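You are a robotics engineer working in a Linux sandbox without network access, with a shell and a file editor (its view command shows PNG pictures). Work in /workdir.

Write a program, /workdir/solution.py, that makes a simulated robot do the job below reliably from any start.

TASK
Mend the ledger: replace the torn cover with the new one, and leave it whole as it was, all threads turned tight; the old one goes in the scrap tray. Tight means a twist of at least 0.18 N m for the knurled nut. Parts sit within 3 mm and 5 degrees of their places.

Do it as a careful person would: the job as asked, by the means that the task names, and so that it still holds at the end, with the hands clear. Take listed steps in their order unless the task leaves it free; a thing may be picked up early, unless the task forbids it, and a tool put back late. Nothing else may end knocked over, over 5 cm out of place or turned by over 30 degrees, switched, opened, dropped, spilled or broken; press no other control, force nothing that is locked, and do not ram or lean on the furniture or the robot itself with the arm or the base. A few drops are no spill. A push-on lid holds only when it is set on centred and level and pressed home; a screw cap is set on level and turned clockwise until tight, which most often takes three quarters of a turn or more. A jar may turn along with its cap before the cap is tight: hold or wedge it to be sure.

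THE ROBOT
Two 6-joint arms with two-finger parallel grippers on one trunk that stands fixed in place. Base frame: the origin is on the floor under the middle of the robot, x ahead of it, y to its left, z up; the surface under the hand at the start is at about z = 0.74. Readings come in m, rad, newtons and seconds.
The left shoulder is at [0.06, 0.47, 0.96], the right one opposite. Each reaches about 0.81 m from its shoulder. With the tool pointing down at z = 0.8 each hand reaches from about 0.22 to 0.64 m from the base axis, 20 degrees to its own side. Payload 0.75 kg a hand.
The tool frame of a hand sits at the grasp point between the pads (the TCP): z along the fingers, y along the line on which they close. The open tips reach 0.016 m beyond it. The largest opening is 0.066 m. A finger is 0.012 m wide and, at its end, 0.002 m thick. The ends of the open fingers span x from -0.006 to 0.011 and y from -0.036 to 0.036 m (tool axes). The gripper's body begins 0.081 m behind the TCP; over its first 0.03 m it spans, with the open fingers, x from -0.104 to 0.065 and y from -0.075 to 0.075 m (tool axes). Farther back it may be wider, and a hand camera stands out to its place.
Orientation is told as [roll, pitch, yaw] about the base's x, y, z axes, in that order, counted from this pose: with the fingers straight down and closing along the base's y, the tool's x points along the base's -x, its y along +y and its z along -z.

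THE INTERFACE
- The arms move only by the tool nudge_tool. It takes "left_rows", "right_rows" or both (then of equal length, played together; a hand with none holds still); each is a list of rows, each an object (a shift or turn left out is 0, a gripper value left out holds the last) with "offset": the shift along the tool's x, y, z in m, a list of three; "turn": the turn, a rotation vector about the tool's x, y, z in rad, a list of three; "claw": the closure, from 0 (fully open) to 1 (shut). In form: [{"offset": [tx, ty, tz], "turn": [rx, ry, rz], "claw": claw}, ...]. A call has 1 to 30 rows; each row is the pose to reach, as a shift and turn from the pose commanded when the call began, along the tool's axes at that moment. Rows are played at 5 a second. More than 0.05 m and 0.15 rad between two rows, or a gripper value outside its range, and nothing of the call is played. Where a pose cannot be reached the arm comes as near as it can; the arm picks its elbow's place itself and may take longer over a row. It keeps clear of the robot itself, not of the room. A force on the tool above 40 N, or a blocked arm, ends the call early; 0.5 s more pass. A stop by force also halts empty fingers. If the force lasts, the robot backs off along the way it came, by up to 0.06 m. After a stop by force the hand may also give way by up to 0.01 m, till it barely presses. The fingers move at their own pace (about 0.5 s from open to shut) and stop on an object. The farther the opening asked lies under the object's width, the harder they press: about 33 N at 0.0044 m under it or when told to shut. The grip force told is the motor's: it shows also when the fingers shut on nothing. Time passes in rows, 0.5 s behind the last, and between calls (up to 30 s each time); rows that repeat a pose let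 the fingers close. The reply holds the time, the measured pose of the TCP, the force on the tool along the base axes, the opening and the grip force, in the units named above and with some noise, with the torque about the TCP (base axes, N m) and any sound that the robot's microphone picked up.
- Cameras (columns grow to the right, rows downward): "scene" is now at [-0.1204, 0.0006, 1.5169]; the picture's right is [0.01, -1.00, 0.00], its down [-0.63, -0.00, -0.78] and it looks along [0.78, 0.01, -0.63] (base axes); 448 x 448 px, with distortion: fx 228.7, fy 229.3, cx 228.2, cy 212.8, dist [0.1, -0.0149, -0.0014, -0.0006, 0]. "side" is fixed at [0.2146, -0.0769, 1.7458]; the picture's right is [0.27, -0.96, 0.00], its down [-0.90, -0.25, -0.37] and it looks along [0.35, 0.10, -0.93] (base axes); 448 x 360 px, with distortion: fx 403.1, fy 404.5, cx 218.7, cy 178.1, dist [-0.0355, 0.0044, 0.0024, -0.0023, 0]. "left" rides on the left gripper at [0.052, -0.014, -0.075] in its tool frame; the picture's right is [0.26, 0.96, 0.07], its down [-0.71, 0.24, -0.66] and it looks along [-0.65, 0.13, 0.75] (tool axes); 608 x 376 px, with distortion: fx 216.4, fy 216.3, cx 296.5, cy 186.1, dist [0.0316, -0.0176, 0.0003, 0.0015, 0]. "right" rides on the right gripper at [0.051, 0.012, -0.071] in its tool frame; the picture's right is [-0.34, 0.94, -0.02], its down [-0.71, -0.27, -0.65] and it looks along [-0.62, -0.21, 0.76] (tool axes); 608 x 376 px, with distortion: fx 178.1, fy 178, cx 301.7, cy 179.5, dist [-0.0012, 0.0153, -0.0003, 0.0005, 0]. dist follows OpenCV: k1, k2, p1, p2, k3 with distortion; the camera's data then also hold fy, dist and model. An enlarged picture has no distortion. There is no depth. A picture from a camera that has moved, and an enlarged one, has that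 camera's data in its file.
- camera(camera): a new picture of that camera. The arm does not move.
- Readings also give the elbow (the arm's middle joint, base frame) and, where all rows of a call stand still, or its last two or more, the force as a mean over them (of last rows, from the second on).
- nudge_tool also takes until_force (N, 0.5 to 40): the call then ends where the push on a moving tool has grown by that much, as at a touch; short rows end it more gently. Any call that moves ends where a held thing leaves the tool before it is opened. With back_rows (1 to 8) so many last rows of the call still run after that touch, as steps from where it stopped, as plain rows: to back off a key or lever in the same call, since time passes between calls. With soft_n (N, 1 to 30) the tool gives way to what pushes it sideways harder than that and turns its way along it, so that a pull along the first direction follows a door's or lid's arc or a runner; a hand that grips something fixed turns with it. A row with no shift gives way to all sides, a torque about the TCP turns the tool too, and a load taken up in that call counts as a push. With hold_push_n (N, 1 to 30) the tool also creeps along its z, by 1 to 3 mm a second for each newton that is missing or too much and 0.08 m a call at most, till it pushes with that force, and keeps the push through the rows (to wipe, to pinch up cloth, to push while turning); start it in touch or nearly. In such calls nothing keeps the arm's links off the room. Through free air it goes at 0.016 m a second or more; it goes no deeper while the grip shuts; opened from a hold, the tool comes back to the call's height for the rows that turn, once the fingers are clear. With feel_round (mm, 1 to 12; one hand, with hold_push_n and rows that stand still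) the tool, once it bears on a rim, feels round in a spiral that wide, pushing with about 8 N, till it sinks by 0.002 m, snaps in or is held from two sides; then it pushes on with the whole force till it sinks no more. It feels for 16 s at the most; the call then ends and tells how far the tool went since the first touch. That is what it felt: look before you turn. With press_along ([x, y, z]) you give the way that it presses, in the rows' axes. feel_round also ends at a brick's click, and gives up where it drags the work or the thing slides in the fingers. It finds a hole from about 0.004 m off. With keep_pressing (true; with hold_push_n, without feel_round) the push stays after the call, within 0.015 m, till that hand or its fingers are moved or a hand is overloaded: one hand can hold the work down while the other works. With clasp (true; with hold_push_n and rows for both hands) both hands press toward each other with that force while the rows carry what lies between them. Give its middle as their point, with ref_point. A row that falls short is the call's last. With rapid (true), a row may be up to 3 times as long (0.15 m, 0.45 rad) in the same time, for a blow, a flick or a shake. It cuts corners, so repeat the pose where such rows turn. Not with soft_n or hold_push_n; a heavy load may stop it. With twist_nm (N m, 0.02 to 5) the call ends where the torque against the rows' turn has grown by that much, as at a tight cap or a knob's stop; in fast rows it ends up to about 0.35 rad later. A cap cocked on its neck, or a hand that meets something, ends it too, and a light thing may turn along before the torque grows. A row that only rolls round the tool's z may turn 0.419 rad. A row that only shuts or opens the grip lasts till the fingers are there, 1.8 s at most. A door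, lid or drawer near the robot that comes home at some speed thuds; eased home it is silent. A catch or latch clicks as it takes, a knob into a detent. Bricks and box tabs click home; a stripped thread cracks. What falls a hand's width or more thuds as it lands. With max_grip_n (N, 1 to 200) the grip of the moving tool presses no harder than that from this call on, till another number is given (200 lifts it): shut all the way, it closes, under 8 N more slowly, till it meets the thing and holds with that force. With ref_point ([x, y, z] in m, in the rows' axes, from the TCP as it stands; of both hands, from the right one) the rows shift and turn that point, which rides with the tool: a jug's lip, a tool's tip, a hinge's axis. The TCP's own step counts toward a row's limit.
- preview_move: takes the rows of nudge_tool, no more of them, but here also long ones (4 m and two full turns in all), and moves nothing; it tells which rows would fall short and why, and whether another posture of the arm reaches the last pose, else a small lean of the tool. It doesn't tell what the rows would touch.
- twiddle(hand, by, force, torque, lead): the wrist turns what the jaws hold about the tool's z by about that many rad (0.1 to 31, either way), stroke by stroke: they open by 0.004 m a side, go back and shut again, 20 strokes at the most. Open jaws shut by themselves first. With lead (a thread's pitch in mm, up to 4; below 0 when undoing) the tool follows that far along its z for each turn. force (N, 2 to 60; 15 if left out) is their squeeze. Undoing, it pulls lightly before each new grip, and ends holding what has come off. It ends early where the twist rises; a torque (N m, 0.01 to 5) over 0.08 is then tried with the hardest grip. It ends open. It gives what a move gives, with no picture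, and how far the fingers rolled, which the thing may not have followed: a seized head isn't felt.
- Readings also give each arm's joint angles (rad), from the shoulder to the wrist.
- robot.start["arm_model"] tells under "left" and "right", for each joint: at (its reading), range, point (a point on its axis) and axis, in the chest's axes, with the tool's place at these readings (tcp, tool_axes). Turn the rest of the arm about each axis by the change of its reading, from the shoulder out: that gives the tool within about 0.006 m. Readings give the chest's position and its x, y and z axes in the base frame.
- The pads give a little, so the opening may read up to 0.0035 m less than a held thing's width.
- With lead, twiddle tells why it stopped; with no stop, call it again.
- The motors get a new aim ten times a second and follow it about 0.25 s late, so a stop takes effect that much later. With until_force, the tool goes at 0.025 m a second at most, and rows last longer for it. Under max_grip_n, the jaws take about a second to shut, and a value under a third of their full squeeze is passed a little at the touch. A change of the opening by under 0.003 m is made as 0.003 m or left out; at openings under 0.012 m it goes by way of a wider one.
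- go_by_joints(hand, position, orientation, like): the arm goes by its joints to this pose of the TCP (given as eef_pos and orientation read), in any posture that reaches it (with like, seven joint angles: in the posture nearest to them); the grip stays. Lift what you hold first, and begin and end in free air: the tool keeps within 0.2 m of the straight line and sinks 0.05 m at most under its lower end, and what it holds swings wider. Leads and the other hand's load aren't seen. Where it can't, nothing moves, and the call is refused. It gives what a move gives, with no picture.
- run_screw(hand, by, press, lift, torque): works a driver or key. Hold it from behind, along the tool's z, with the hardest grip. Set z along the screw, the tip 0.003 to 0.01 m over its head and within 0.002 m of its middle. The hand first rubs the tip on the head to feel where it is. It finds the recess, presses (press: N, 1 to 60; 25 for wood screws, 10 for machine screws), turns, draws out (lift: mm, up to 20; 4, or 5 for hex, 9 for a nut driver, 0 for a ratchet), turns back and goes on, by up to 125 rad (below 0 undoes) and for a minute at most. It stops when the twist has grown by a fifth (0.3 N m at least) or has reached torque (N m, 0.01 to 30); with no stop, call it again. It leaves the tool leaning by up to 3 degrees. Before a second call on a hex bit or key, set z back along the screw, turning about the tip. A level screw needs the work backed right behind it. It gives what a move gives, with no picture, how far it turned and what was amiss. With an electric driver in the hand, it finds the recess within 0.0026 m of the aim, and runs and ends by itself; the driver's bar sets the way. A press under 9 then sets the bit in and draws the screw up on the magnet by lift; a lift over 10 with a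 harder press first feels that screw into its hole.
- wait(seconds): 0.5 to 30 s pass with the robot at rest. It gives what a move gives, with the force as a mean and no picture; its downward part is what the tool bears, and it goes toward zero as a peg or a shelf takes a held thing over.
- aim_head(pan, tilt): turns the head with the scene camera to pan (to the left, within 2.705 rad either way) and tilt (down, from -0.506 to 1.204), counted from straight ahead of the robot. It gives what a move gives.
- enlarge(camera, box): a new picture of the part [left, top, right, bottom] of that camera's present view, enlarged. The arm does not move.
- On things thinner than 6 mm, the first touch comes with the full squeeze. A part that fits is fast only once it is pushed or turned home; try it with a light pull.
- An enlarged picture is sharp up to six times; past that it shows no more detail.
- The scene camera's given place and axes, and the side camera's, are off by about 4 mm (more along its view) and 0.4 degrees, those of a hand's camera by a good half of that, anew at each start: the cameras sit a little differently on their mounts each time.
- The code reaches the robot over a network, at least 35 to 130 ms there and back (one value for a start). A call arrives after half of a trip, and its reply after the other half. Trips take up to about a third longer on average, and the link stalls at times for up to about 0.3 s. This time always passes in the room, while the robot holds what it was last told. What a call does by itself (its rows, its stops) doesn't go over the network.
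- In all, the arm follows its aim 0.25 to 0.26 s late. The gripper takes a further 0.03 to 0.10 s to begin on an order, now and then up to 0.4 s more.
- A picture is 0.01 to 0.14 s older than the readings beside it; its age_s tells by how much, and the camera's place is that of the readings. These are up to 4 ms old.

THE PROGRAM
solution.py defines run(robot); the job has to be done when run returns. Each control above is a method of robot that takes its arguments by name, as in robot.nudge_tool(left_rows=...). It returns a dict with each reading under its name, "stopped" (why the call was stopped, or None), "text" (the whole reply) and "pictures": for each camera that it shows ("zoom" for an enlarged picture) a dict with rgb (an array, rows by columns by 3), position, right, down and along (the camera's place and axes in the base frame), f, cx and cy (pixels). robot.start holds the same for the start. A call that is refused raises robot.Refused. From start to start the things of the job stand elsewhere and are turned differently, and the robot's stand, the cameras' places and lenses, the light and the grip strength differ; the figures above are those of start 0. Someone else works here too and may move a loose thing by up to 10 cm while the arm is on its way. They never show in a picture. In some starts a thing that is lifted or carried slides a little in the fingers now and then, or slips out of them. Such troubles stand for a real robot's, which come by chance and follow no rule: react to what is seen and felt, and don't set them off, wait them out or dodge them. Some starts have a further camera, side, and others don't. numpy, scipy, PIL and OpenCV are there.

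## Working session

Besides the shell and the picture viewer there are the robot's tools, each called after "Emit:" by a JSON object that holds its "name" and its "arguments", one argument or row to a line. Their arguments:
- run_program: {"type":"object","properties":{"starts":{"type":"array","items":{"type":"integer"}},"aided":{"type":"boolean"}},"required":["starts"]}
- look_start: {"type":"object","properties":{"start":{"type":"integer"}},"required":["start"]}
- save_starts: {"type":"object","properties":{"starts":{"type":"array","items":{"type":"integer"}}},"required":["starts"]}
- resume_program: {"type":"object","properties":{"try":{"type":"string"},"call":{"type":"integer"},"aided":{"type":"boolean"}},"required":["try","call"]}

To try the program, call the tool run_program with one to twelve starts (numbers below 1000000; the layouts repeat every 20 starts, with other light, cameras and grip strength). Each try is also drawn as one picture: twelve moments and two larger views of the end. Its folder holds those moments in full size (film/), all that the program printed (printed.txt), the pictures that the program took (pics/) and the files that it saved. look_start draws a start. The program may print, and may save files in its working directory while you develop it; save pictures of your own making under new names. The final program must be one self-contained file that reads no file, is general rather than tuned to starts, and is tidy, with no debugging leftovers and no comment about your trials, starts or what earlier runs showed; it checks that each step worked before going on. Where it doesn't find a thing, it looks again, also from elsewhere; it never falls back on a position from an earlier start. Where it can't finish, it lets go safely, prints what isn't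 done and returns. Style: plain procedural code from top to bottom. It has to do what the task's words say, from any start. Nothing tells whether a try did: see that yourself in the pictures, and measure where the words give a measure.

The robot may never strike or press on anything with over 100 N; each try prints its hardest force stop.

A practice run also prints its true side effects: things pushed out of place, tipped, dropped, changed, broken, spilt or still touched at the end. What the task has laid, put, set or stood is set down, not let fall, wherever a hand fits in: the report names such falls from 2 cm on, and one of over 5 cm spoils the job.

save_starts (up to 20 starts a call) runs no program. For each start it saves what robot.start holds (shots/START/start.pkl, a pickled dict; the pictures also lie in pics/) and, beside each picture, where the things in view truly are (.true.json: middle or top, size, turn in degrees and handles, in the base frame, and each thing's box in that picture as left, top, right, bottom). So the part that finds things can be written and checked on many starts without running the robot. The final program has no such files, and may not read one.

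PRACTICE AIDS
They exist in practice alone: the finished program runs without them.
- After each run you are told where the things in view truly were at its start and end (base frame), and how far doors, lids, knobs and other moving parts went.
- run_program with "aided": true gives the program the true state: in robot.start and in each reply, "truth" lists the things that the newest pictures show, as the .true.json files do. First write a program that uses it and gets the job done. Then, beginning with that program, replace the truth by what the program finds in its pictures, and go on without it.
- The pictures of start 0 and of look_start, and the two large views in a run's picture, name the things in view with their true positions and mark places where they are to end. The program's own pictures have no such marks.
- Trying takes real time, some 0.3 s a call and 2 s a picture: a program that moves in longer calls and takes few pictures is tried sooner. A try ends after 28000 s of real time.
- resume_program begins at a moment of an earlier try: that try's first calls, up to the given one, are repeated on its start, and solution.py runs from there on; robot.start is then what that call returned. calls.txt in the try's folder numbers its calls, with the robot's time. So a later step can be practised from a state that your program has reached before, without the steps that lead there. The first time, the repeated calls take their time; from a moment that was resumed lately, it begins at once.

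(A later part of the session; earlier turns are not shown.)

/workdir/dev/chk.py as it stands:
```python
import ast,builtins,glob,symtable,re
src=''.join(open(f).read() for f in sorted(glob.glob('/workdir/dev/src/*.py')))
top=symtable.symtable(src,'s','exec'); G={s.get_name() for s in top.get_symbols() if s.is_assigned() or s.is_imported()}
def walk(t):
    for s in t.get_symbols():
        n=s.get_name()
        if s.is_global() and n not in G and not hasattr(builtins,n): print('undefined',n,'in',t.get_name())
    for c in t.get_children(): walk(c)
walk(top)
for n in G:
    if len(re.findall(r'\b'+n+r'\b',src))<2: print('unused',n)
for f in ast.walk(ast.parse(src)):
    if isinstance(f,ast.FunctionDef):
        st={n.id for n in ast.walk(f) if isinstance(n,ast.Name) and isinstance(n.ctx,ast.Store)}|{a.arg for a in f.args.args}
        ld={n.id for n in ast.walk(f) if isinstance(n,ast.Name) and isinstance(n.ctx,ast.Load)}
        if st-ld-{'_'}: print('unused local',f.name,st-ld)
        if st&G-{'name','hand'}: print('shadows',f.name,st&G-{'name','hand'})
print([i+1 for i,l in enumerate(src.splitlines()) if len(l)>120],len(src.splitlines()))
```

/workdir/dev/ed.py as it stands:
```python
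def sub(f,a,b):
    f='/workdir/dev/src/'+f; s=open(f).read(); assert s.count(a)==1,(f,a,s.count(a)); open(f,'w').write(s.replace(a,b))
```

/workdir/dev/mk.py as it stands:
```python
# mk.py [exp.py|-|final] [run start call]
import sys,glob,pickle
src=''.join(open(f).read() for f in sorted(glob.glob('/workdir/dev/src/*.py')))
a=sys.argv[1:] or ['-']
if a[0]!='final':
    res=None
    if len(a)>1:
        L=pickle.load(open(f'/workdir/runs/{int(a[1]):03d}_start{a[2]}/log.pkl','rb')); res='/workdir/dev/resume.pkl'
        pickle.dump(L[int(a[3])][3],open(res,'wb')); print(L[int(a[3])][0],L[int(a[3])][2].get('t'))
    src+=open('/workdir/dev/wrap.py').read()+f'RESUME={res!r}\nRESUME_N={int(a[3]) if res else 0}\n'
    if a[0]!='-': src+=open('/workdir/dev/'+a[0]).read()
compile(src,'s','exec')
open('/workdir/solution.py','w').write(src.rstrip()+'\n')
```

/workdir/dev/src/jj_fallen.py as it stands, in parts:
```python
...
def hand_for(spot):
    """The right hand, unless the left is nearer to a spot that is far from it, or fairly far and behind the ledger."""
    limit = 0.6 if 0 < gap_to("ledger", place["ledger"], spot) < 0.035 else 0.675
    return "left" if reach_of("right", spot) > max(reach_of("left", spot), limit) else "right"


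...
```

```bash
cd /workdir/dev; python - <<'E'
from ed import sub
sub('jj_fallen.py','else 0.675','else 0.69')
E
python mk.py final; python chk.py; cp ../solution.py final_v4.py; cp -r src src_bak72; grep -n "open(\|pickle\|truth\|dbg" ../solution.py
```

```text
unused run
[] 2046
413:# What separates a reading from the truth, each at its likely extent: the arm's footing (6),
```

```bash
cd /workdir/dev; cmp ../solution.py final_v4.py && echo same; grep -n "else 0.69" ../solution.py; ls /workdir/runs | tail -5
```

```text
same
1671:    limit = 0.6 if 0 < gap_to("ledger", place["ledger"], spot) < 0.035 else 0.69
070_start5
070_start6
071_start0
071_start11
071_start5
```

Emit:
{"name": "run_program", "arguments": {
  "starts": [350,351,352,353,354,355,356,357,358,359]
}}

```text
start 350: the program ran to its end; ended at 1191 s after 874 calls; force stops 0; side effects: none; picture: runs/072_start350/film.png
truly, at the start (base frame, m): back board middle [0.497, -0.111, 0.767], turned -98.0 degrees; page section middle [0.497, -0.112, 0.748], turned -98.0 degrees; page section middle [0.497, -0.112, 0.757], turned -98.0 degrees; page section middle [0.497, -0.112, 0.765], turned -98.0 degrees; new cover middle [0.476, -0.186, 0.744], turned -111.0 degrees; knurled nut middle [0.429, -0.163, 0.793], turned 135.0 degrees; knurled nut middle [0.548, -0.179, 0.794], turned 121.0 degrees; torn cover middle [0.497, -0.111, 0.777], turned -98.0 degrees; scrap tray top [0.547, 0.135, 0.74], turned 172.0 degrees; scrap tray middle [0.547, 0.135, 0.755], turned 172.0 degrees; partition middle [0.619, -0.55, 0.82], turned -87.0 degrees; partition middle [0.666, -0.547, 0.82], turned -87.0 degrees
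truly, at the end (base frame, m): back board middle [0.498, -0.11, 0.763], turned -98.0 degrees; page section middle [0.498, -0.111, 0.744], turned -98.0 degrees; page section middle [0.498, -0.111, 0.753], turned -98.0 degrees; page section middle [0.498, -0.111, 0.761], turned -98.0 degrees; new cover middle [0.498, -0.111, 0.773], turned -98.0 degrees; knurled nut middle [0.431, -0.162, 0.788], turned -88.0 degrees; knurled nut middle [0.549, -0.179, 0.788], turned -86.0 degrees; torn cover middle [0.54, 0.142, 0.748], turned -8.0 degrees; scrap tray top [0.547, 0.135, 0.74], turned 172.0 degrees; guide card middle [0.357, 0.678, 0.79], turned -87.0 degrees; guide card middle [0.355, 0.714, 0.79], turned -87.0 degrees; guide card middle [0.353, 0.751, 0.79], turned -87.0 degrees; grooved shelf middle [0.464, -0.637, 0.755], turned -87.0 degrees; guide card middle [0.351, 0.788, 0.79], turned -87.0 degrees; partition middle [0.619, -0.55, 0.82], turned -87.0 degrees; guide stand middle [0.35, 0.789, 0.749], turned -87.0 degrees
Setback: the right hand was stopped: stopped in row 8 (right hand): the held thing left the tool; the commanded pose is now the measured one

start 351: the program ran to its end; ended at 1331 s after 977 calls; force stops 0; side effects: none; picture: runs/072_start351/film.png
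truly, at the start (base frame, m): back board middle [0.452, 0.029, 0.775], turned -85.0 degrees; page section middle [0.452, 0.027, 0.754], turned -85.0 degrees; page section middle [0.452, 0.027, 0.764], turned -85.0 degrees; page section middle [0.452, 0.027, 0.773], turned -85.0 degrees; new cover middle [0.461, -0.142, 0.754], turned -85.0 degrees; knurled nut middle [0.392, -0.043, 0.805], turned 179.0 degrees; knurled nut middle [0.523, -0.032, 0.803], turned -85.0 degrees; torn cover middle [0.452, 0.029, 0.787], turned -85.0 degrees; scrap tray top [0.553, 0.345, 0.75], turned -81.0 degrees
truly, at the end (base frame, m): back board middle [0.451, 0.029, 0.775], turned -84.0 degrees; page section middle [0.45, 0.028, 0.754], turned -84.0 degrees; page section middle [0.45, 0.028, 0.764], turned -84.0 degrees; page section middle [0.45, 0.028, 0.773], turned -84.0 degrees; new cover middle [0.452, 0.029, 0.787], turned -85.0 degrees; knurled nut middle [0.391, -0.044, 0.803], turned -79.0 degrees; knurled nut middle [0.523, -0.031, 0.803], turned -28.0 degrees; torn cover middle [0.555, 0.329, 0.758], turned 99.0 degrees; scrap tray top [0.553, 0.345, 0.75], turned -81.0 degrees; guide card middle [0.407, 0.589, 0.795], turned -94.0 degrees; guide card middle [0.409, 0.622, 0.795], turned -94.0 degrees; guide card middle [0.412, 0.656, 0.795], turned -94.0 degrees; guide card middle [0.414, 0.69, 0.795], turned -94.0 degrees; guide card middle [0.417, 0.724, 0.795], turned -94.0 degrees; partition middle [0.542, -0.641, 0.828], turned -91.0 degrees; guide stand middle [0.414, 0.691, 0.758], turned -94.0 degrees

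start 352: the program ran to its end; ended at 1481 s after 1037 calls; force stops 0; side effects: none; picture: runs/072_start352/film.png
truly, at the start (base frame, m): back board middle [0.453, -0.012, 0.767], turned -103.0 degrees; page section middle [0.452, -0.013, 0.748], turned -103.0 degrees; page section middle [0.452, -0.013, 0.757], turned -103.0 degrees; page section middle [0.452, -0.013, 0.765], turned -103.0 degrees; new cover middle [0.408, -0.293, 0.748], turned -93.0 degrees; knurled nut middle [0.38, -0.057, 0.792], turned -103.0 degrees; knurled nut middle [0.497, -0.085, 0.793], turned -158.0 degrees; torn cover middle [0.453, -0.012, 0.777], turned -103.0 degrees; scrap tray top [0.511, 0.241, 0.744], turned -98.0 degrees; scrap tray middle [0.511, 0.241, 0.759], turned -98.0 degrees
truly, at the end (base frame, m): back board middle [0.455, -0.012, 0.767], turned -103.0 degrees; page section middle [0.455, -0.013, 0.748], turned -103.0 degrees; page section middle [0.455, -0.013, 0.757], turned -103.0 degrees; page section middle [0.455, -0.013, 0.765], turned -103.0 degrees; new cover middle [0.455, -0.012, 0.777], turned -103.0 degrees; knurled nut middle [0.383, -0.058, 0.792], turned -68.0 degrees; knurled nut middle [0.5, -0.085, 0.792], turned -112.0 degrees; torn cover middle [0.511, 0.241, 0.752], turned 83.0 degrees; scrap tray top [0.511, 0.241, 0.744], turned -98.0 degrees; guide card middle [0.382, 0.578, 0.797], turned -93.0 degrees; guide card middle [0.384, 0.617, 0.797], turned -93.0 degrees; guide card middle [0.386, 0.656, 0.797], turned -93.0 degrees; guide card middle [0.388, 0.695, 0.797], turned -93.0 degrees; guide card middle [0.39, 0.734, 0.797], turned -93.0 degrees; partition middle [0.513, -0.668, 0.823], turned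 -93.0 degrees; guide stand middle [0.388, 0.695, 0.754], turned -93.0 degrees
Setback: the right hand was stopped: stopped in row 7 (right hand): the held thing left the tool; the commanded pose is now the measured one

start 353: the program ran to its end; ended at 1273 s after 917 calls; force stops 0; side effects: none; picture: runs/072_start353/film.png
truly, at the start (base frame, m): back board middle [0.421, -0.034, 0.772], turned -76.0 degrees; page section middle [0.422, -0.035, 0.752], turned -76.0 degrees; page section middle [0.422, -0.035, 0.761], turned -76.0 degrees; page section middle [0.422, -0.035, 0.77], turned -76.0 degrees; new cover middle [0.56, -0.306, 0.752], turned -76.0 degrees; knurled nut middle [0.376, -0.11, 0.798], turned -76.0 degrees; knurled nut middle [0.497, -0.081, 0.799], turned 78.0 degrees; torn cover middle [0.421, -0.034, 0.783], turned -76.0 degrees; scrap tray top [0.407, 0.254, 0.747], turned -88.0 degrees; scrap tray middle [0.407, 0.254, 0.76], turned -88.0 degrees; leaflet middle [0.73, 0.048, 0.873], turned -87.0 degrees; guide card middle [0.289, 0.517, 0.793], turned -115.0 degrees
truly, at the end (base frame, m): back board middle [0.422, -0.034, 0.772], turned -76.0 degrees; page section middle [0.422, -0.035, 0.752], turned -76.0 degrees; page section middle [0.422, -0.035, 0.761], turned -76.0 degrees; page section middle [0.422, -0.035, 0.77], turned -76.0 degrees; new cover middle [0.422, -0.034, 0.783], turned -76.0 degrees; knurled nut middle [0.377, -0.111, 0.798], turned 157.0 degrees; knurled nut middle [0.498, -0.08, 0.798], turned -54.0 degrees; torn cover middle [0.408, 0.249, 0.755], turned 93.0 degrees; scrap tray top [0.407, 0.253, 0.747], turned -88.0 degrees; guide card middle [0.289, 0.517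, 0.793], turned -115.0 degrees; guide card middle [0.304, 0.547, 0.793], turned -115.0 degrees; guide card middle [0.318, 0.577, 0.793], turned -115.0 degrees; guide card middle [0.332, 0.607, 0.793], turned -115.0 degrees; guide card middle [0.346, 0.638, 0.793], turned -115.0 degrees; guide stand middle [0.332, 0.608, 0.756], turned -115.0 degrees; guide card middle [0.36, 0.668, 0.793], turned -115.0 degrees

start 354: the program ran to its end; ended at 1436 s after 1065 calls; force stops 0; side effects: none; picture: runs/072_start354/film.png
truly, at the start (base frame, m): back board middle [0.423, -0.015, 0.779], turned -103.0 degrees; page section middle [0.423, -0.016, 0.76], turned -103.0 degrees; page section middle [0.423, -0.016, 0.769], turned -103.0 degrees; page section middle [0.423, -0.016, 0.777], turned -103.0 degrees; new cover middle [0.457, -0.093, 0.756], turned -92.0 degrees; knurled nut middle [0.353, -0.059, 0.805], turned 12.0 degrees; knurled nut middle [0.466, -0.085, 0.803], turned -103.0 degrees; torn cover middle [0.423, -0.015, 0.789], turned -103.0 degrees; scrap tray top [0.554, 0.241, 0.753], turned -112.0 degrees
truly, at the end (base frame, m): back board middle [0.406, -0.029, 0.775], turned -111.0 degrees; page section middle [0.406, -0.03, 0.757], turned -111.0 degrees; page section middle [0.406, -0.03, 0.765], turned -111.0 degrees; page section middle [0.406, -0.03, 0.774], turned -111.0 degrees; new cover middle [0.407, -0.029, 0.785], turned -112.0 degrees; knurled nut middle [0.331, -0.063, 0.8], turned 123.0 degrees; knurled nut middle [0.439, -0.105, 0.8], turned -10.0 degrees; torn cover middle [0.553, 0.234, 0.76], turned 68.0 degrees; scrap tray top [0.554, 0.241, 0.753], turned -112.0 degrees; grooved shelf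 middle [0.424, -0.646, 0.769], turned -95.0 degrees; guide card middle [0.502, 0.645, 0.802], turned -94.0 degrees; guide card middle [0.505, 0.681, 0.802], turned -94.0 degrees; guide card middle [0.507, 0.717, 0.802], turned -94.0 degrees; partition middle [0.598, -0.612, 0.832], turned -94.0 degrees; guide card middle [0.51, 0.753, 0.802], turned -94.0 degrees; guide card middle [0.513, 0.789, 0.802], turned -94.0 degrees
Setback: the right hand was stopped: stopped in row 10 (right hand): the held thing left the tool; the commanded pose is now the measured one
Setback: the first nut isn't where it should be

start 355: the program ran to its end; ended at 1372 s after 1018 calls; force stops 0; side effects: none; picture: runs/072_start355/film.png
truly, at the start (base frame, m): back board middle [0.467, -0.163, 0.76], turned -142.0 degrees; page section middle [0.465, -0.165, 0.741], turned -142.0 degrees; page section middle [0.465, -0.164, 0.75], turned -142.0 degrees; page section middle [0.465, -0.164, 0.758], turned -142.0 degrees; new cover middle [0.446, -0.294, 0.738], turned -104.0 degrees; knurled nut middle [0.383, -0.154, 0.785], turned 51.0 degrees; knurled nut middle [0.456, -0.246, 0.786], turned -142.0 degrees; torn cover middle [0.467, -0.163, 0.77], turned -142.0 degrees; scrap tray top [0.525, 0.177, 0.735], turned -102.0 degrees; partition middle [0.531, -0.655, 0.814], turned -96.0 degrees; partition middle [0.577, -0.66, 0.814], turned -96.0 degrees; grooved shelf middle [0.363, -0.714, 0.75], turned -96.0 degrees; scrap tray middle [0.525, 0.177, 0.748], turned -102.0 degrees; partition stand middle [0.547, -0.725, 0.743], turned -96.0 degrees
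truly, at the end (base frame, m): back board middle [0.458, -0.169, 0.757], turned -145.0 degrees; page section middle [0.458, -0.17, 0.738], turned -145.0 degrees; page section middle [0.458, -0.17, 0.747], turned -145.0 degrees; page section middle [0.458, -0.171, 0.755], turned -146.0 degrees; new cover middle [0.459, -0.17, 0.767], turned -145.0 degrees; knurled nut middle [0.375, -0.155, 0.782], turned -15.0 degrees; knurled nut middle [0.443, -0.252, 0.782], turned 121.0 degrees; torn cover middle [0.524, 0.179, 0.742], turned 78.0 degrees; scrap tray top [0.525, 0.177, 0.735], turned -102.0 degrees; guide card middle [0.464, 0.609, 0.781], turned -96.0 degrees; guide card middle [0.467, 0.643, 0.781], turned -96.0 degrees; guide card middle [0.471, 0.677, 0.781], turned -96.0 degrees; partition middle [0.531, -0.655, 0.814], turned -96.0 degrees; grooved shelf middle [0.363, -0.714, 0.75], turned -96.0 degrees; guide card middle [0.474, 0.711, 0.781], turned -96.0 degrees; guide card middle [0.478, 0.745, 0.781], turned -96.0 degrees
Setback: the right hand was stopped: stopped in row 16 (right hand): the held thing left the tool; the commanded pose is now the measured one

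start 356: the program ran to its end; ended at 1098 s after 782 calls; force stops 0; side effects: none; picture: runs/072_start356/film.png
truly, at the start (base frame, m): back board middle [0.449, -0.043, 0.778], turned -105.0 degrees; page section middle [0.449, -0.045, 0.757], turned -105.0 degrees; page section middle [0.449, -0.045, 0.767], turned -105.0 degrees; page section middle [0.449, -0.045, 0.776], turned -105.0 degrees; new cover middle [0.456, -0.226, 0.754], turned -84.0 degrees; knurled nut middle [0.368, -0.09, 0.807], turned -105.0 degrees; knurled nut middle [0.495, -0.124, 0.808], turned 59.0 degrees; torn cover middle [0.449, -0.043, 0.789], turned -105.0 degrees; scrap tray top [0.449, 0.289, 0.75], turned -98.0 degrees; scrap tray middle [0.449, 0.289, 0.764], turned -98.0 degrees
truly, at the end (base frame, m): back board middle [0.44, -0.051, 0.776], turned -107.0 degrees; page section middle [0.439, -0.053, 0.755], turned -107.0 degrees; page section middle [0.439, -0.053, 0.764], turned -107.0 degrees; page section middle [0.44, -0.053, 0.774], turned -107.0 degrees; new cover middle [0.439, -0.052, 0.787], turned -108.0 degrees; knurled nut middle [0.357, -0.096, 0.804], turned 175.0 degrees; knurled nut middle [0.482, -0.135, 0.804], turned -18.0 degrees; torn cover middle [0.449, 0.281, 0.759], turned 83.0 degrees; scrap tray top [0.449, 0.289, 0.75], turned -98.0 degrees; guide card middle [0.319, 0.574, 0.8], turned -63.0 degrees; guide card middle [0.336, 0.541, 0.8], turned -63.0 degrees; guide card middle [0.352, 0.509, 0.8], turned -63.0 degrees; guide card middle [0.303, 0.607, 0.8], turned -63.0 degrees; guide card middle [0.286, 0.64, 0.8], turned -63.0 degrees; guide card middle [0.269, 0.673, 0.8], turned -63.0 degrees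; guide stand middle [0.302, 0.608, 0.759], turned -63.0 degrees

start 357: the program ran to its end; ended at 1268 s after 917 calls; force stops 0; side effects: none; picture: runs/072_start357/film.png
truly, at the start (base frame, m): back board middle [0.515, -0.082, 0.765], turned -97.0 degrees; page section middle [0.515, -0.084, 0.746], turned -97.0 degrees; page section middle [0.515, -0.084, 0.755], turned -97.0 degrees; page section middle [0.515, -0.084, 0.764], turned -97.0 degrees; new cover middle [0.612, -0.277, 0.745], turned -67.0 degrees; knurled nut middle [0.445, -0.137, 0.793], turned -38.0 degrees; knurled nut middle [0.569, -0.153, 0.792], turned -97.0 degrees; torn cover middle [0.515, -0.082, 0.776], turned -97.0 degrees; scrap tray top [0.518, 0.233, 0.741], turned -61.0 degrees; partition middle [0.618, -0.658, 0.82], turned -90.0 degrees; scrap tray middle [0.518, 0.233, 0.755], turned -61.0 degrees; partition middle [0.664, -0.659, 0.82], turned -90.0 degrees
truly, at the end (base frame, m): back board middle [0.517, -0.083, 0.765], turned -97.0 degrees; page section middle [0.516, -0.084, 0.746], turned -97.0 degrees; page section middle [0.516, -0.084, 0.755], turned -97.0 degrees; page section middle [0.516, -0.084, 0.764], turned -97.0 degrees; new cover middle [0.516, -0.083, 0.776], turned -97.0 degrees; knurled nut middle [0.447, -0.139, 0.792], turned -17.0 degrees; knurled nut middle [0.571, -0.154, 0.792], turned -89.0 degrees; torn cover middle [0.523, 0.221, 0.749], turned 119.0 degrees; scrap tray top [0.518, 0.233, 0.741], turned -61.0 degrees; guide card middle [0.424, 0.595, 0.787], turned -90.0 degrees; guide card middle [0.424, 0.629, 0.787], turned -90.0 degrees; guide card middle [0.424, 0.662, 0.787], turned -90.0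 degrees; guide card middle [0.424, 0.696, 0.787], turned -90.0 degrees; guide card middle [0.424, 0.73, 0.787], turned -90.0 degrees; guide stand middle [0.424, 0.697, 0.749], turned -90.0 degrees; guide card middle [0.424, 0.764, 0.787], turned -90.0 degrees

start 358: the program ran to its end; ended at 1401 s after 1035 calls; force stops 0; side effects: none; picture: runs/072_start358/film.png
truly, at the start (base frame, m): back board middle [0.478, -0.204, 0.763], turned -116.0 degrees; page section middle [0.477, -0.206, 0.744], turned -116.0 degrees; page section middle [0.477, -0.205, 0.753], turned -116.0 degrees; page section middle [0.477, -0.205, 0.762], turned -116.0 degrees; new cover middle [0.51, -0.333, 0.74], turned -120.0 degrees; knurled nut middle [0.395, -0.233, 0.792], turned -116.0 degrees; knurled nut middle [0.507, -0.286, 0.793], turned 131.0 degrees; torn cover middle [0.478, -0.203, 0.774], turned -116.0 degrees; scrap tray top [0.465, 0.159, 0.736], turned -119.0 degrees; scrap tray middle [0.465, 0.159, 0.749], turned -119.0 degrees
truly, at the end (base frame, m): back board middle [0.471, -0.206, 0.76], turned -119.0 degrees; page section middle [0.471, -0.208, 0.74], turned -118.0 degrees; page section middle [0.471, -0.208, 0.749], turned -118.0 degrees; page section middle [0.471, -0.208, 0.758], turned -118.0 degrees; new cover middle [0.471, -0.206, 0.771], turned -119.0 degrees; knurled nut middle [0.386, -0.231, 0.786], turned 160.0 degrees; knurled nut middle [0.495, -0.291, 0.786], turned 53.0 degrees; torn cover middle [0.462, 0.156, 0.744], turned 60.0 degrees; scrap tray top [0.465, 0.159, 0.736], turned -119.0 degrees; guide card middle [0.402, 0.512, 0.787], turned -96.0 degrees; guide card middle [0.406, 0.549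, 0.787], turned -96.0 degrees; guide card middle [0.409, 0.586, 0.787], turned -96.0 degrees; guide card middle [0.413, 0.624, 0.787], turned -96.0 degrees; guide card middle [0.417, 0.661, 0.787], turned -96.0 degrees; guide stand middle [0.413, 0.625, 0.745], turned -96.0 degrees; guide card middle [0.42, 0.698, 0.787], turned -96.0 degrees

start 359: the program ran to its end; ended at 1164 s after 850 calls; force stops 0; side effects: none; picture: runs/072_start359/film.png
truly, at the start (base frame, m): back board middle [0.423, 0.062, 0.772], turned -93.0 degrees; page section middle [0.423, 0.061, 0.752], turned -93.0 degrees; page section middle [0.423, 0.061, 0.761], turned -93.0 degrees; page section middle [0.423, 0.061, 0.77], turned -93.0 degrees; new cover middle [0.58, -0.249, 0.752], turned -83.0 degrees; knurled nut middle [0.358, 0.004, 0.8], turned 123.0 degrees; knurled nut middle [0.481, -0.004, 0.799], turned -169.0 degrees; torn cover middle [0.423, 0.062, 0.783], turned -93.0 degrees; scrap tray top [0.481, 0.324, 0.748], turned -84.0 degrees; scrap tray middle [0.481, 0.324, 0.76], turned -84.0 degrees; guide card middle [0.464, 0.591, 0.8], turned -102.0 degrees
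truly, at the end (base frame, m): back board middle [0.423, 0.06, 0.772], turned -94.0 degrees; page section middle [0.422, 0.058, 0.752], turned -93.0 degrees; page section middle [0.422, 0.058, 0.761], turned -94.0 degrees; page section middle [0.422, 0.058, 0.77], turned -94.0 degrees; new cover middle [0.423, 0.06, 0.783], turned -93.0 degrees; knurled nut middle [0.357, 0.001, 0.798], turned -112.0 degrees; knurled nut middle [0.48, -0.007, 0.798], turned -55.0 degrees; torn cover middle [0.483, 0.32, 0.756], turned 96.0 degrees; scrap tray top [0.481, 0.324, 0.748], turned -84.0 degrees; guide card middle [0.464, 0.591, 0.8], turned -102.0 degrees; guide card middle [0.472, 0.628, 0.8], turned -102.0 degrees; partition middle [0.534, -0.617, 0.827], turned -95.0 degrees; grooved shelf middle [0.356, -0.696, 0.765], turned -107.0 degrees; guide card middle [0.48, 0.665, 0.8], turned -102.0 degrees; guide card middle [0.488, 0.702, 0.8], turned -102.0 degrees; partition middle [0.58, -0.621, 0.827], turned -95.0 degrees
```

```bash
cd /workdir/runs; ls 072_start354 072_start354/film; for s in 350 352 354 355; do echo == $s; cat 072_start$s/printed.txt; grep -n -i "left the tool" 072_start$s/calls.txt | cut -c1-250; done; head -5 072_start354/calls.txt | cut -c1-300; cat /workdir/mont.py | head -30
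```

```text
072_start354:
calls.txt
film
film.png
pics
printed.txt
solution.py

072_start354/film:
00_0s.png
01_60s.png
02_102s.png
03_190s.png
04_350s.png
05_485s.png
06_601s.png
07_691s.png
08_917s.png
09_1222s.png
10_1355s.png
11_1436s.png
== 350
Setback: the right hand was stopped: stopped in row 8 (right hand): the held thing left the tool; the commanded pose is now the measured one
== 352
Setback: the right hand was stopped: stopped in row 7 (right hand): the held thing left the tool; the commanded pose is now the measured one
== 354
Setback: the right hand was stopped: stopped in row 10 (right hand): the held thing left the tool; the commanded pose is now the measured one
Setback: the first nut isn't where it should be
== 355
Setback: the right hand was stopped: stopped in row 16 (right hand): the held thing left the tool; the commanded pose is now the measured one
1 2.1 s go_by_joints
2 4.2 s go_by_joints
3 5.2 s aim_head
4 5.3 s camera
5 5.4 s enlarge
import sys
from PIL import Image
out=sys.argv[1]; cols=int(sys.argv[2]); sc=float(sys.argv[3]); fs=sys.argv[4:]
ims=[Image.open(f).convert('RGB') for f in fs]
ims=[i.resize((int(i.width*sc),int(i.height*sc)),Image.LANCZOS) for i in ims]
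w=max(i.width for i in ims);h=max(i.height for i in ims)
M=Image.new('RGB',(w*cols,h*((len(ims)+cols-1)//cols)))
for k,i in enumerate(ims): M.paste(i,((k%cols)*w,(k//cols)*h))
M.save(out)
```

View /workdir/runs/072_start354/film.png

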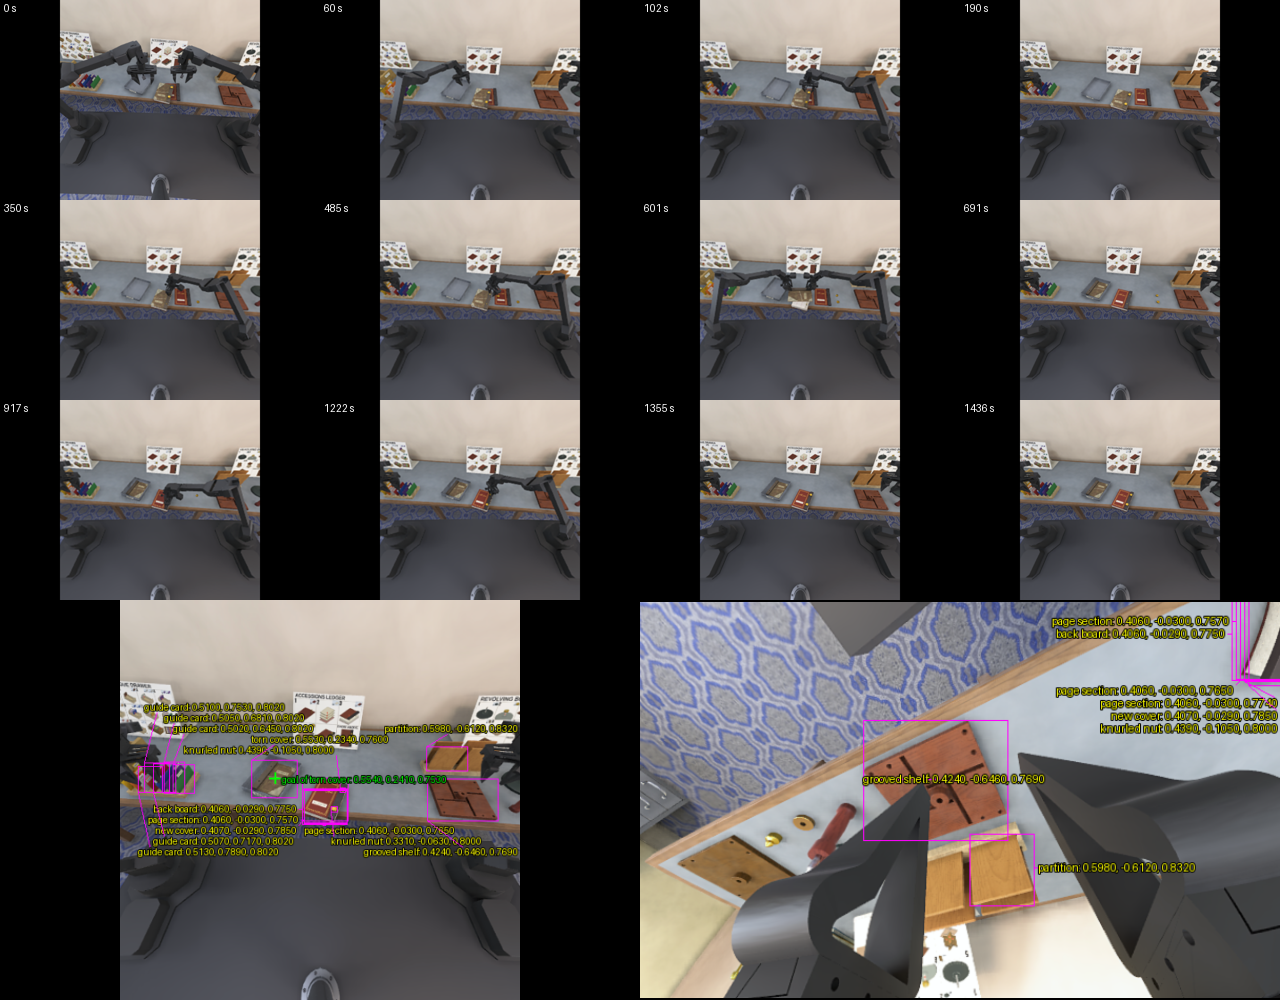

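Emit:
{"name": "run_program", "arguments": {
  "starts": [360,361,362,363,364,365,366,367,368,369]
}}

```text
start 360: the program ran to its end; ended at 1421 s after 1045 calls; force stops 0; side effects: none; picture: runs/073_start360/film.png
truly, at the start (base frame, m): back board middle [0.547, -0.125, 0.772], turned -79.0 degrees; page section middle [0.547, -0.127, 0.751], turned -79.0 degrees; page section middle [0.547, -0.126, 0.76], turned -79.0 degrees; page section middle [0.547, -0.126, 0.77], turned -79.0 degrees; new cover middle [0.577, -0.276, 0.748], turned -85.0 degrees; knurled nut middle [0.495, -0.201, 0.801], turned -79.0 degrees; knurled nut middle [0.623, -0.177, 0.802], turned -144.0 degrees; torn cover middle [0.547, -0.124, 0.783], turned -79.0 degrees; scrap tray top [0.544, 0.266, 0.743], turned -95.0 degrees; scrap tray middle [0.544, 0.266, 0.756], turned -95.0 degrees
truly, at the end (base frame, m): back board middle [0.549, -0.126, 0.769], turned -79.0 degrees; page section middle [0.549, -0.127, 0.749], turned -79.0 degrees; page section middle [0.549, -0.127, 0.758], turned -79.0 degrees; page section middle [0.549, -0.127, 0.767], turned -79.0 degrees; new cover middle [0.55, -0.126, 0.781], turned -79.0 degrees; knurled nut middle [0.497, -0.203, 0.797], turned -106.0 degrees; knurled nut middle [0.625, -0.179, 0.797], turned -180.0 degrees; torn cover middle [0.543, 0.252, 0.752], turned 86.0 degrees; scrap tray top [0.544, 0.266, 0.743], turned -95.0 degrees; guide card middle [0.465, 0.54, 0.795], turned -90.0 degrees; guide card middle [0.465, 0.578, 0.795], turned -90.0 degrees; guide card middle [0.465, 0.615, 0.795], turned -90.0 degrees; guide card middle [0.465, 0.653, 0.795], turned -90.0 degrees; guide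 card middle [0.465, 0.69, 0.795], turned -90.0 degrees; guide stand middle [0.465, 0.654, 0.753], turned -90.0 degrees; guide card middle [0.465, 0.728, 0.795], turned -90.0 degrees
Setback: the right hand was stopped: stopped in row 11 (right hand): the held thing left the tool; the commanded pose is now the measured one
Setback: the first nut isn't where it should be
Setback: the right hand was stopped: stopped in row 6 (right hand): the held thing left the tool; the commanded pose is now the measured one
Setback: the right hand was stopped: stopped in row 7 (right hand): the held thing left the tool; the commanded pose is now the measured one

start 361: the program ran to its end; ended at 1360 s after 993 calls; force stops 0; side effects: none; picture: runs/073_start361/film.png
truly, at the start (base frame, m): back board middle [0.448, -0.148, 0.781], turned -113.0 degrees; page section middle [0.448, -0.15, 0.76], turned -113.0 degrees; page section middle [0.448, -0.15, 0.77], turned -113.0 degrees; page section middle [0.448, -0.149, 0.779], turned -113.0 degrees; new cover middle [0.499, -0.337, 0.757], turned -84.0 degrees; knurled nut middle [0.361, -0.184, 0.812], turned -163.0 degrees; knurled nut middle [0.483, -0.236, 0.813], turned 130.0 degrees; torn cover middle [0.448, -0.148, 0.793], turned -113.0 degrees; scrap tray top [0.491, 0.244, 0.752], turned -102.0 degrees; scrap tray middle [0.491, 0.244, 0.766], turned -102.0 degrees
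truly, at the end (base frame, m): back board middle [0.432, -0.156, 0.779], turned -116.0 degrees; page section middle [0.432, -0.157, 0.758], turned -116.0 degrees; page section middle [0.432, -0.157, 0.767], turned -116.0 degrees; page section middle [0.432, -0.157, 0.777], turned -116.0 degrees; new cover middle [0.432, -0.156, 0.79], turned -116.0 degrees; knurled nut middle [0.343, -0.188, 0.807], turned 142.0 degrees; knurled nut middle [0.463, -0.246, 0.807], turned 59.0 degrees; torn cover middle [0.492, 0.238, 0.761], turned 80.0 degrees; scrap tray top [0.491, 0.244, 0.752], turned -102.0 degrees; guide card middle [0.426, 0.557, 0.798], turned -96.0 degrees; guide card middle [0.43, 0.591, 0.798], turned -96.0 degrees; guide card middle [0.433, 0.624, 0.798], turned -96.0 degrees; guide card middle [0.437, 0.657, 0.798], turned -96.0 degrees; guide card middle [0.441, 0.69, 0.798], turned -96.0 degrees; guide stand middle [0.437, 0.658, 0.761], turned -96.0 degrees; partition middle [0.477, -0.712, 0.831], turned -96.0 degrees
Setback: the right hand was stopped: stopped in row 12 (right hand): the held thing left the tool; the commanded pose is now the measured one

start 362: the program ran to its end; ended at 1352 s after 951 calls; force stops 0; side effects: none; picture: runs/073_start362/film.png
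truly, at the start (base frame, m): back board middle [0.519, -0.246, 0.779], turned -79.0 degrees; page section middle [0.519, -0.248, 0.759], turned -79.0 degrees; page section middle [0.519, -0.248, 0.769], turned -79.0 degrees; page section middle [0.519, -0.248, 0.778], turned -79.0 degrees; new cover middle [0.616, -0.31, 0.755], turned -102.0 degrees; knurled nut middle [0.469, -0.321, 0.806], turned -79.0 degrees; knurled nut middle [0.593, -0.297, 0.807], turned 30.0 degrees; torn cover middle [0.519, -0.246, 0.79], turned -79.0 degrees; scrap tray top [0.484, 0.165, 0.751], turned -66.0 degrees; scrap tray middle [0.484, 0.165, 0.765], turned -66.0 degrees; grooved shelf middle [0.45, -0.675, 0.767], turned -102.0 degrees; partition middle [0.626, -0.646, 0.831], turned -89.0 degrees
truly, at the end (base frame, m): back board middle [0.498, -0.256, 0.775], turned -89.0 degrees; page section middle [0.498, -0.258, 0.755], turned -89.0 degrees; page section middle [0.498, -0.258, 0.764], turned -89.0 degrees; page section middle [0.498, -0.258, 0.774], turned -89.0 degrees; new cover middle [0.5, -0.257, 0.786], turned -89.0 degrees; knurled nut middle [0.437, -0.322, 0.802], turned -110.0 degrees; knurled nut middle [0.563, -0.319, 0.802], turned 9.0 degrees; torn cover middle [0.489, 0.152, 0.759], turned 114.0 degrees; scrap tray top [0.484, 0.165, 0.751], turned -66.0 degrees; guide card middle [0.405, 0.602, 0.796], turned -89.0 degrees; guide card middle [0.404, 0.636, 0.796], turned -89.0 degrees; guide card middle [0.403, 0.669, 0.796], turned -89.0 degrees; guide card middle [0.403, 0.702, 0.796], turned -89.0 degrees; guide card middle [0.402, 0.736, 0.796], turned -89.0 degrees; guide stand middle [0.403, 0.704, 0.759], turned -89.0 degrees; guide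 card middle [0.401, 0.769, 0.796], turned -89.0 degrees
Setback: the right hand was stopped: stopped in row 6 (right hand): the held thing left the tool; the commanded pose is now the measured one
Setback: the right hand was stopped: stopped in row 6 (right hand): the held thing left the tool; the commanded pose is now the measured one

start 363: the program ran to its end; ended at 1306 s after 965 calls; force stops 0; side effects: none; picture: runs/073_start363/film.png
truly, at the start (base frame, m): back board middle [0.493, -0.123, 0.775], turned -76.0 degrees; page section middle [0.494, -0.125, 0.754], turned -76.0 degrees; page section middle [0.494, -0.125, 0.763], turned -76.0 degrees; new cover middle [0.497, -0.22, 0.749], turned -69.0 degrees; knurled nut middle [0.446, -0.203, 0.802], turned -76.0 degrees; knurled nut middle [0.573, -0.172, 0.802], turned -76.0 degrees; torn cover middle [0.493, -0.123, 0.786], turned -76.0 degrees; scrap tray top [0.462, 0.215, 0.745], turned -71.0 degrees; scrap tray middle [0.462, 0.215, 0.758], turned -71.0 degrees
truly, at the end (base frame, m): back board middle [0.495, -0.125, 0.771], turned -77.0 degrees; page section middle [0.496, -0.126, 0.75], turned -77.0 degrees; page section middle [0.495, -0.126, 0.759], turned -77.0 degrees; page section middle [0.496, -0.126, 0.769], turned -77.0 degrees; new cover middle [0.495, -0.125, 0.782], turned -77.0 degrees; knurled nut middle [0.447, -0.204, 0.798], turned 144.0 degrees; knurled nut middle [0.574, -0.174, 0.798], turned 138.0 degrees; torn cover middle [0.463, 0.208, 0.753], turned 110.0 degrees; scrap tray top [0.462, 0.215, 0.745], turned -71.0 degrees; guide card middle [0.332, 0.578, 0.794], turned -84.0 degrees; guide card middle [0.328, 0.613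, 0.794], turned -84.0 degrees; guide card middle [0.324, 0.649, 0.794], turned -84.0 degrees; guide card middle [0.32, 0.685, 0.794], turned -84.0 degrees; guide card middle [0.316, 0.72, 0.794], turned -84.0 degrees; guide stand middle [0.32, 0.686, 0.754], turned -84.0 degrees; guide card middle [0.312, 0.756, 0.794], turned -84.0 degrees

start 364: the program ran to its end; ended at 1321 s after 985 calls; force stops 0; side effects: none; picture: runs/073_start364/film.png
truly, at the start (base frame, m): back board middle [0.414, -0.066, 0.775], turned -82.0 degrees; page section middle [0.415, -0.067, 0.756], turned -82.0 degrees; page section middle [0.415, -0.067, 0.765], turned -82.0 degrees; new cover middle [0.452, -0.14, 0.751], turned -73.0 degrees; knurled nut middle [0.362, -0.135, 0.803], turned -74.0 degrees; knurled nut middle [0.483, -0.119, 0.803], turned -148.0 degrees; torn cover middle [0.414, -0.066, 0.786], turned -82.0 degrees; scrap tray top [0.434, 0.426, 0.748], turned -62.0 degrees; scrap tray middle [0.434, 0.426, 0.762], turned -62.0 degrees
truly, at the end (base frame, m): back board middle [0.418, -0.066, 0.771], turned -83.0 degrees; page section middle [0.417, -0.067, 0.752], turned -83.0 degrees; page section middle [0.417, -0.067, 0.761], turned -83.0 degrees; page section middle [0.418, -0.067, 0.77], turned -83.0 degrees; new cover middle [0.418, -0.066, 0.782], turned -83.0 degrees; knurled nut middle [0.366, -0.135, 0.797], turned 141.0 degrees; knurled nut middle [0.487, -0.119, 0.797], turned 76.0 degrees; torn cover middle [0.437, 0.419, 0.756], turned 118.0 degrees; scrap tray top [0.434, 0.426, 0.748], turned -62.0 degrees; guide card middle [0.32, 0.692, 0.795], turned -84.0 degrees; guide card middle [0.316, 0.726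, 0.795], turned -84.0 degrees; scrap tray middle [0.434, 0.426, 0.762], turned -62.0 degrees; guide card middle [0.313, 0.761, 0.795], turned -84.0 degrees; grooved shelf middle [0.469, -0.602, 0.764], turned -82.0 degrees; guide card middle [0.309, 0.795, 0.795], turned -84.0 degrees; guide stand middle [0.309, 0.797, 0.756], turned -84.0 degrees
Setback: the right hand was stopped: stopped in row 6 (right hand): the held thing left the tool; the commanded pose is now the measured one
Setback: the torn cover has shifted in the fingers

start 365: the program ran to its end; ended at 1340 s after 987 calls; force stops 0; side effects: none; picture: runs/073_start365/film.png
truly, at the start (base frame, m): back board middle [0.462, -0.11, 0.765], turned -84.0 degrees; page section middle [0.462, -0.111, 0.744], turned -84.0 degrees; page section middle [0.462, -0.111, 0.754], turned -84.0 degrees; page section middle [0.462, -0.111, 0.763], turned -84.0 degrees; new cover middle [0.495, -0.151, 0.74], turned -89.0 degrees; knurled nut middle [0.405, -0.181, 0.794], turned 179.0 degrees; knurled nut middle [0.532, -0.168, 0.792], turned -84.0 degrees; torn cover middle [0.462, -0.11, 0.776], turned -84.0 degrees; scrap tray top [0.462, 0.22, 0.736], turned -72.0 degrees; scrap tray middle [0.462, 0.22, 0.75], turned -72.0 degrees
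truly, at the end (base frame, m): back board middle [0.462, -0.111, 0.761], turned -84.0 degrees; page section middle [0.463, -0.113, 0.74], turned -84.0 degrees; page section middle [0.463, -0.113, 0.75], turned -84.0 degrees; page section middle [0.463, -0.113, 0.759], turned -84.0 degrees; new cover middle [0.463, -0.11, 0.772], turned -84.0 degrees; knurled nut middle [0.406, -0.183, 0.788], turned 127.0 degrees; knurled nut middle [0.533, -0.169, 0.788], turned -132.0 degrees; torn cover middle [0.464, 0.211, 0.744], turned 108.0 degrees; scrap tray top [0.462, 0.22, 0.736], turned -72.0 degrees; guide card middle [0.356, 0.624, 0.786], turned -84.0 degrees; guide card middle [0.352, 0.661, 0.786], turned -84.0 degrees; guide card middle [0.348, 0.698, 0.786], turned -84.0 degrees; guide card middle [0.345, 0.734, 0.786], turned -84.0 degrees; guide card middle [0.341, 0.771, 0.786], turned -84.0 degrees; guide stand middle [0.345, 0.736, 0.745], turned -84.0 degrees; guide card middle [0.337, 0.808, 0.786], turned -84.0 degrees
Setback: the first nut isn't where it should be

start 366: the program ran to its end; ended at 1289 s after 949 calls; force stops 0; side effects: none; picture: runs/073_start366/film.png
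truly, at the start (base frame, m): back board middle [0.437, -0.03, 0.778], turned -74.0 degrees; page section middle [0.438, -0.032, 0.758], turned -74.0 degrees; page section middle [0.438, -0.032, 0.767], turned -74.0 degrees; page section middle [0.438, -0.031, 0.776], turned -74.0 degrees; new cover middle [0.434, -0.175, 0.755], turned -75.0 degrees; knurled nut middle [0.395, -0.107, 0.807], turned -34.0 degrees; knurled nut middle [0.514, -0.073, 0.806], turned 74.0 degrees; torn cover middle [0.437, -0.03, 0.789], turned -74.0 degrees; scrap tray top [0.567, 0.321, 0.751], turned -100.0 degrees; scrap tray middle [0.567, 0.321, 0.764], turned -100.0 degrees; leaflet middle [0.756, -0.077, 0.871], turned -106.0 degrees
truly, at the end (base frame, m): back board middle [0.439, -0.03, 0.776], turned -74.0 degrees; page section middle [0.438, -0.031, 0.756], turned -74.0 degrees; page section middle [0.439, -0.031, 0.765], turned -74.0 degrees; page section middle [0.439, -0.031, 0.774], turned -74.0 degrees; new cover middle [0.439, -0.031, 0.786], turned -74.0 degrees; knurled nut middle [0.396, -0.108, 0.802], turned -101.0 degrees; knurled nut middle [0.516, -0.074, 0.802], turned -18.0 degrees; torn cover middle [0.568, 0.313, 0.759], turned 81.0 degrees; scrap tray top [0.567, 0.321, 0.751], turned -100.0 degrees; guide card middle [0.445, 0.643, 0.804], turned -95.0 degrees; guide card middle [0.448, 0.682, 0.804], turned -95.0 degrees; partition middle [0.527, -0.61, 0.829], turned -95.0 degrees; grooved shelf middle [0.352, -0.702, 0.768], turned -102.0 degrees; guide card middle [0.451, 0.721, 0.804], turned -95.0 degrees; partition middle [0.572, -0.615, 0.829], turned -95.0 degrees; guide card middle [0.455, 0.759, 0.804], turned -95.0 degrees

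start 367: the program ran to its end; ended at 1152 s after 848 calls; force stops 0; side effects: none; picture: runs/073_start367/film.png
truly, at the start (base frame, m): back board middle [0.436, -0.129, 0.759], turned -78.0 degrees; page section middle [0.437, -0.13, 0.739], turned -78.0 degrees; page section middle [0.437, -0.13, 0.748], turned -78.0 degrees; new cover middle [0.456, -0.306, 0.738], turned -80.0 degrees; knurled nut middle [0.387, -0.205, 0.787], turned -146.0 degrees; knurled nut middle [0.512, -0.179, 0.786], turned 20.0 degrees; torn cover middle [0.436, -0.129, 0.77], turned -78.0 degrees; scrap tray top [0.489, 0.217, 0.734], turned -89.0 degrees; scrap tray middle [0.489, 0.217, 0.746], turned -89.0 degrees; guide card middle [0.414, 0.466, 0.786], turned -93.0 degrees
truly, at the end (base frame, m): back board middle [0.431, -0.135, 0.759], turned -83.0 degrees; page section middle [0.431, -0.137, 0.739], turned -82.0 degrees; page section middle [0.431, -0.137, 0.748], turned -82.0 degrees; page section middle [0.432, -0.138, 0.757], turned -83.0 degrees; new cover middle [0.43, -0.135, 0.77], turned -82.0 degrees; knurled nut middle [0.376, -0.208, 0.786], turned -173.0 degrees; knurled nut middle [0.503, -0.192, 0.786], turned -4.0 degrees; torn cover middle [0.488, 0.201, 0.742], turned 91.0 degrees; scrap tray top [0.489, 0.217, 0.734], turned -89.0 degrees; guide card middle [0.418, 0.542, 0.786], turned -93.0 degrees; guide card middle [0.416, 0.504, 0.786], turned -93.0 degrees; guide card middle [0.414, 0.466, 0.786], turned -93.0 degrees; guide card middle [0.421, 0.58, 0.786], turned -93.0 degrees; guide card middle [0.423, 0.618, 0.786], turned -93.0 degrees; guide card middle [0.425, 0.656, 0.786], turned -93.0 degrees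; guide stand middle [0.421, 0.58, 0.744], turned -93.0 degrees

start 368: the program ran to its end; ended at 1276 s after 937 calls; force stops 0; side effects: none; picture: runs/073_start368/film.png
truly, at the start (base frame, m): back board middle [0.427, -0.06, 0.763], turned -82.0 degrees; page section middle [0.428, -0.062, 0.743], turned -82.0 degrees; page section middle [0.428, -0.062, 0.752], turned -82.0 degrees; new cover middle [0.532, -0.136, 0.739], turned -73.0 degrees; knurled nut middle [0.372, -0.134, 0.793], turned -82.0 degrees; knurled nut middle [0.502, -0.115, 0.794], turned 54.0 degrees; torn cover middle [0.427, -0.059, 0.775], turned -82.0 degrees; scrap tray top [0.417, 0.276, 0.734], turned -77.0 degrees; scrap tray middle [0.417, 0.276, 0.746], turned -77.0 degrees
truly, at the end (base frame, m): back board middle [0.43, -0.062, 0.76], turned -82.0 degrees; page section middle [0.429, -0.063, 0.739], turned -82.0 degrees; page section middle [0.429, -0.063, 0.748], turned -82.0 degrees; page section middle [0.429, -0.063, 0.758], turned -82.0 degrees; new cover middle [0.43, -0.063, 0.771], turned -82.0 degrees; knurled nut middle [0.374, -0.136, 0.787], turned 77.0 degrees; knurled nut middle [0.504, -0.119, 0.787], turned -176.0 degrees; torn cover middle [0.422, 0.264, 0.742], turned 104.0 degrees; scrap tray top [0.417, 0.276, 0.734], turned -77.0 degrees; guide card middle [0.306, 0.67, 0.783], turned -87.0 degrees; guide card middle [0.303, 0.706, 0.783], turned -87.0 degrees; guide card middle [0.301, 0.742, 0.783], turned -87.0 degrees; grooved shelf middle [0.416, -0.647, 0.751], turned -87.0 degrees; partition middle [0.573, -0.565, 0.812], turned -87.0 degrees; guide card middle [0.299, 0.777, 0.783], turned -87.0 degrees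; guide stand middle [0.299, 0.779, 0.743], turned -87.0 degrees
Setback: the right hand was stopped: stopped in row 4 (right hand): the held thing left the tool; the commanded pose is now the measured one
Setback: the right hand was stopped: stopped in row 9 (right hand): the held thing left the tool; the commanded pose is now the measured one

start 369: the program ran to its end; ended at 1193 s after 886 calls; force stops 0; side effects: none; picture: runs/073_start369/film.png
truly, at the start (base frame, m): back board middle [0.47, -0.127, 0.763], turned -96.0 degrees; page section middle [0.47, -0.128, 0.744], turned -96.0 degrees; page section middle [0.47, -0.128, 0.753], turned -96.0 degrees; new cover middle [0.444, -0.33, 0.743], turned -79.0 degrees; knurled nut middle [0.403, -0.183, 0.789], turned -96.0 degrees; knurled nut middle [0.525, -0.195, 0.789], turned -96.0 degrees; torn cover middle [0.47, -0.127, 0.774], turned -96.0 degrees; scrap tray top [0.535, 0.224, 0.739], turned -70.0 degrees; scrap tray middle [0.535, 0.224, 0.752], turned -70.0 degrees
truly, at the end (base frame, m): back board middle [0.465, -0.143, 0.763], turned -105.0 degrees; page section middle [0.465, -0.144, 0.744], turned -105.0 degrees; page section middle [0.465, -0.144, 0.753], turned -105.0 degrees; page section middle [0.465, -0.144, 0.761], turned -105.0 degrees; new cover middle [0.465, -0.143, 0.774], turned -105.0 degrees; knurled nut middle [0.389, -0.187, 0.789], turned 97.0 degrees; knurled nut middle [0.508, -0.22, 0.789], turned 116.0 degrees; torn cover middle [0.536, 0.219, 0.747], turned 110.0 degrees; scrap tray top [0.535, 0.224, 0.739], turned -70.0 degrees; guide card middle [0.412, 0.599, 0.793], turned -89.0 degrees; guide card middle [0.412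, 0.638, 0.793], turned -89.0 degrees; guide card middle [0.411, 0.677, 0.793], turned -89.0 degrees; guide card middle [0.41, 0.716, 0.793], turned -89.0 degrees; guide card middle [0.41, 0.755, 0.793], turned -89.0 degrees; guide stand middle [0.41, 0.716, 0.749], turned -89.0 degrees; grooved shelf middle [0.45, -0.713, 0.754], turned -98.0 degrees
```

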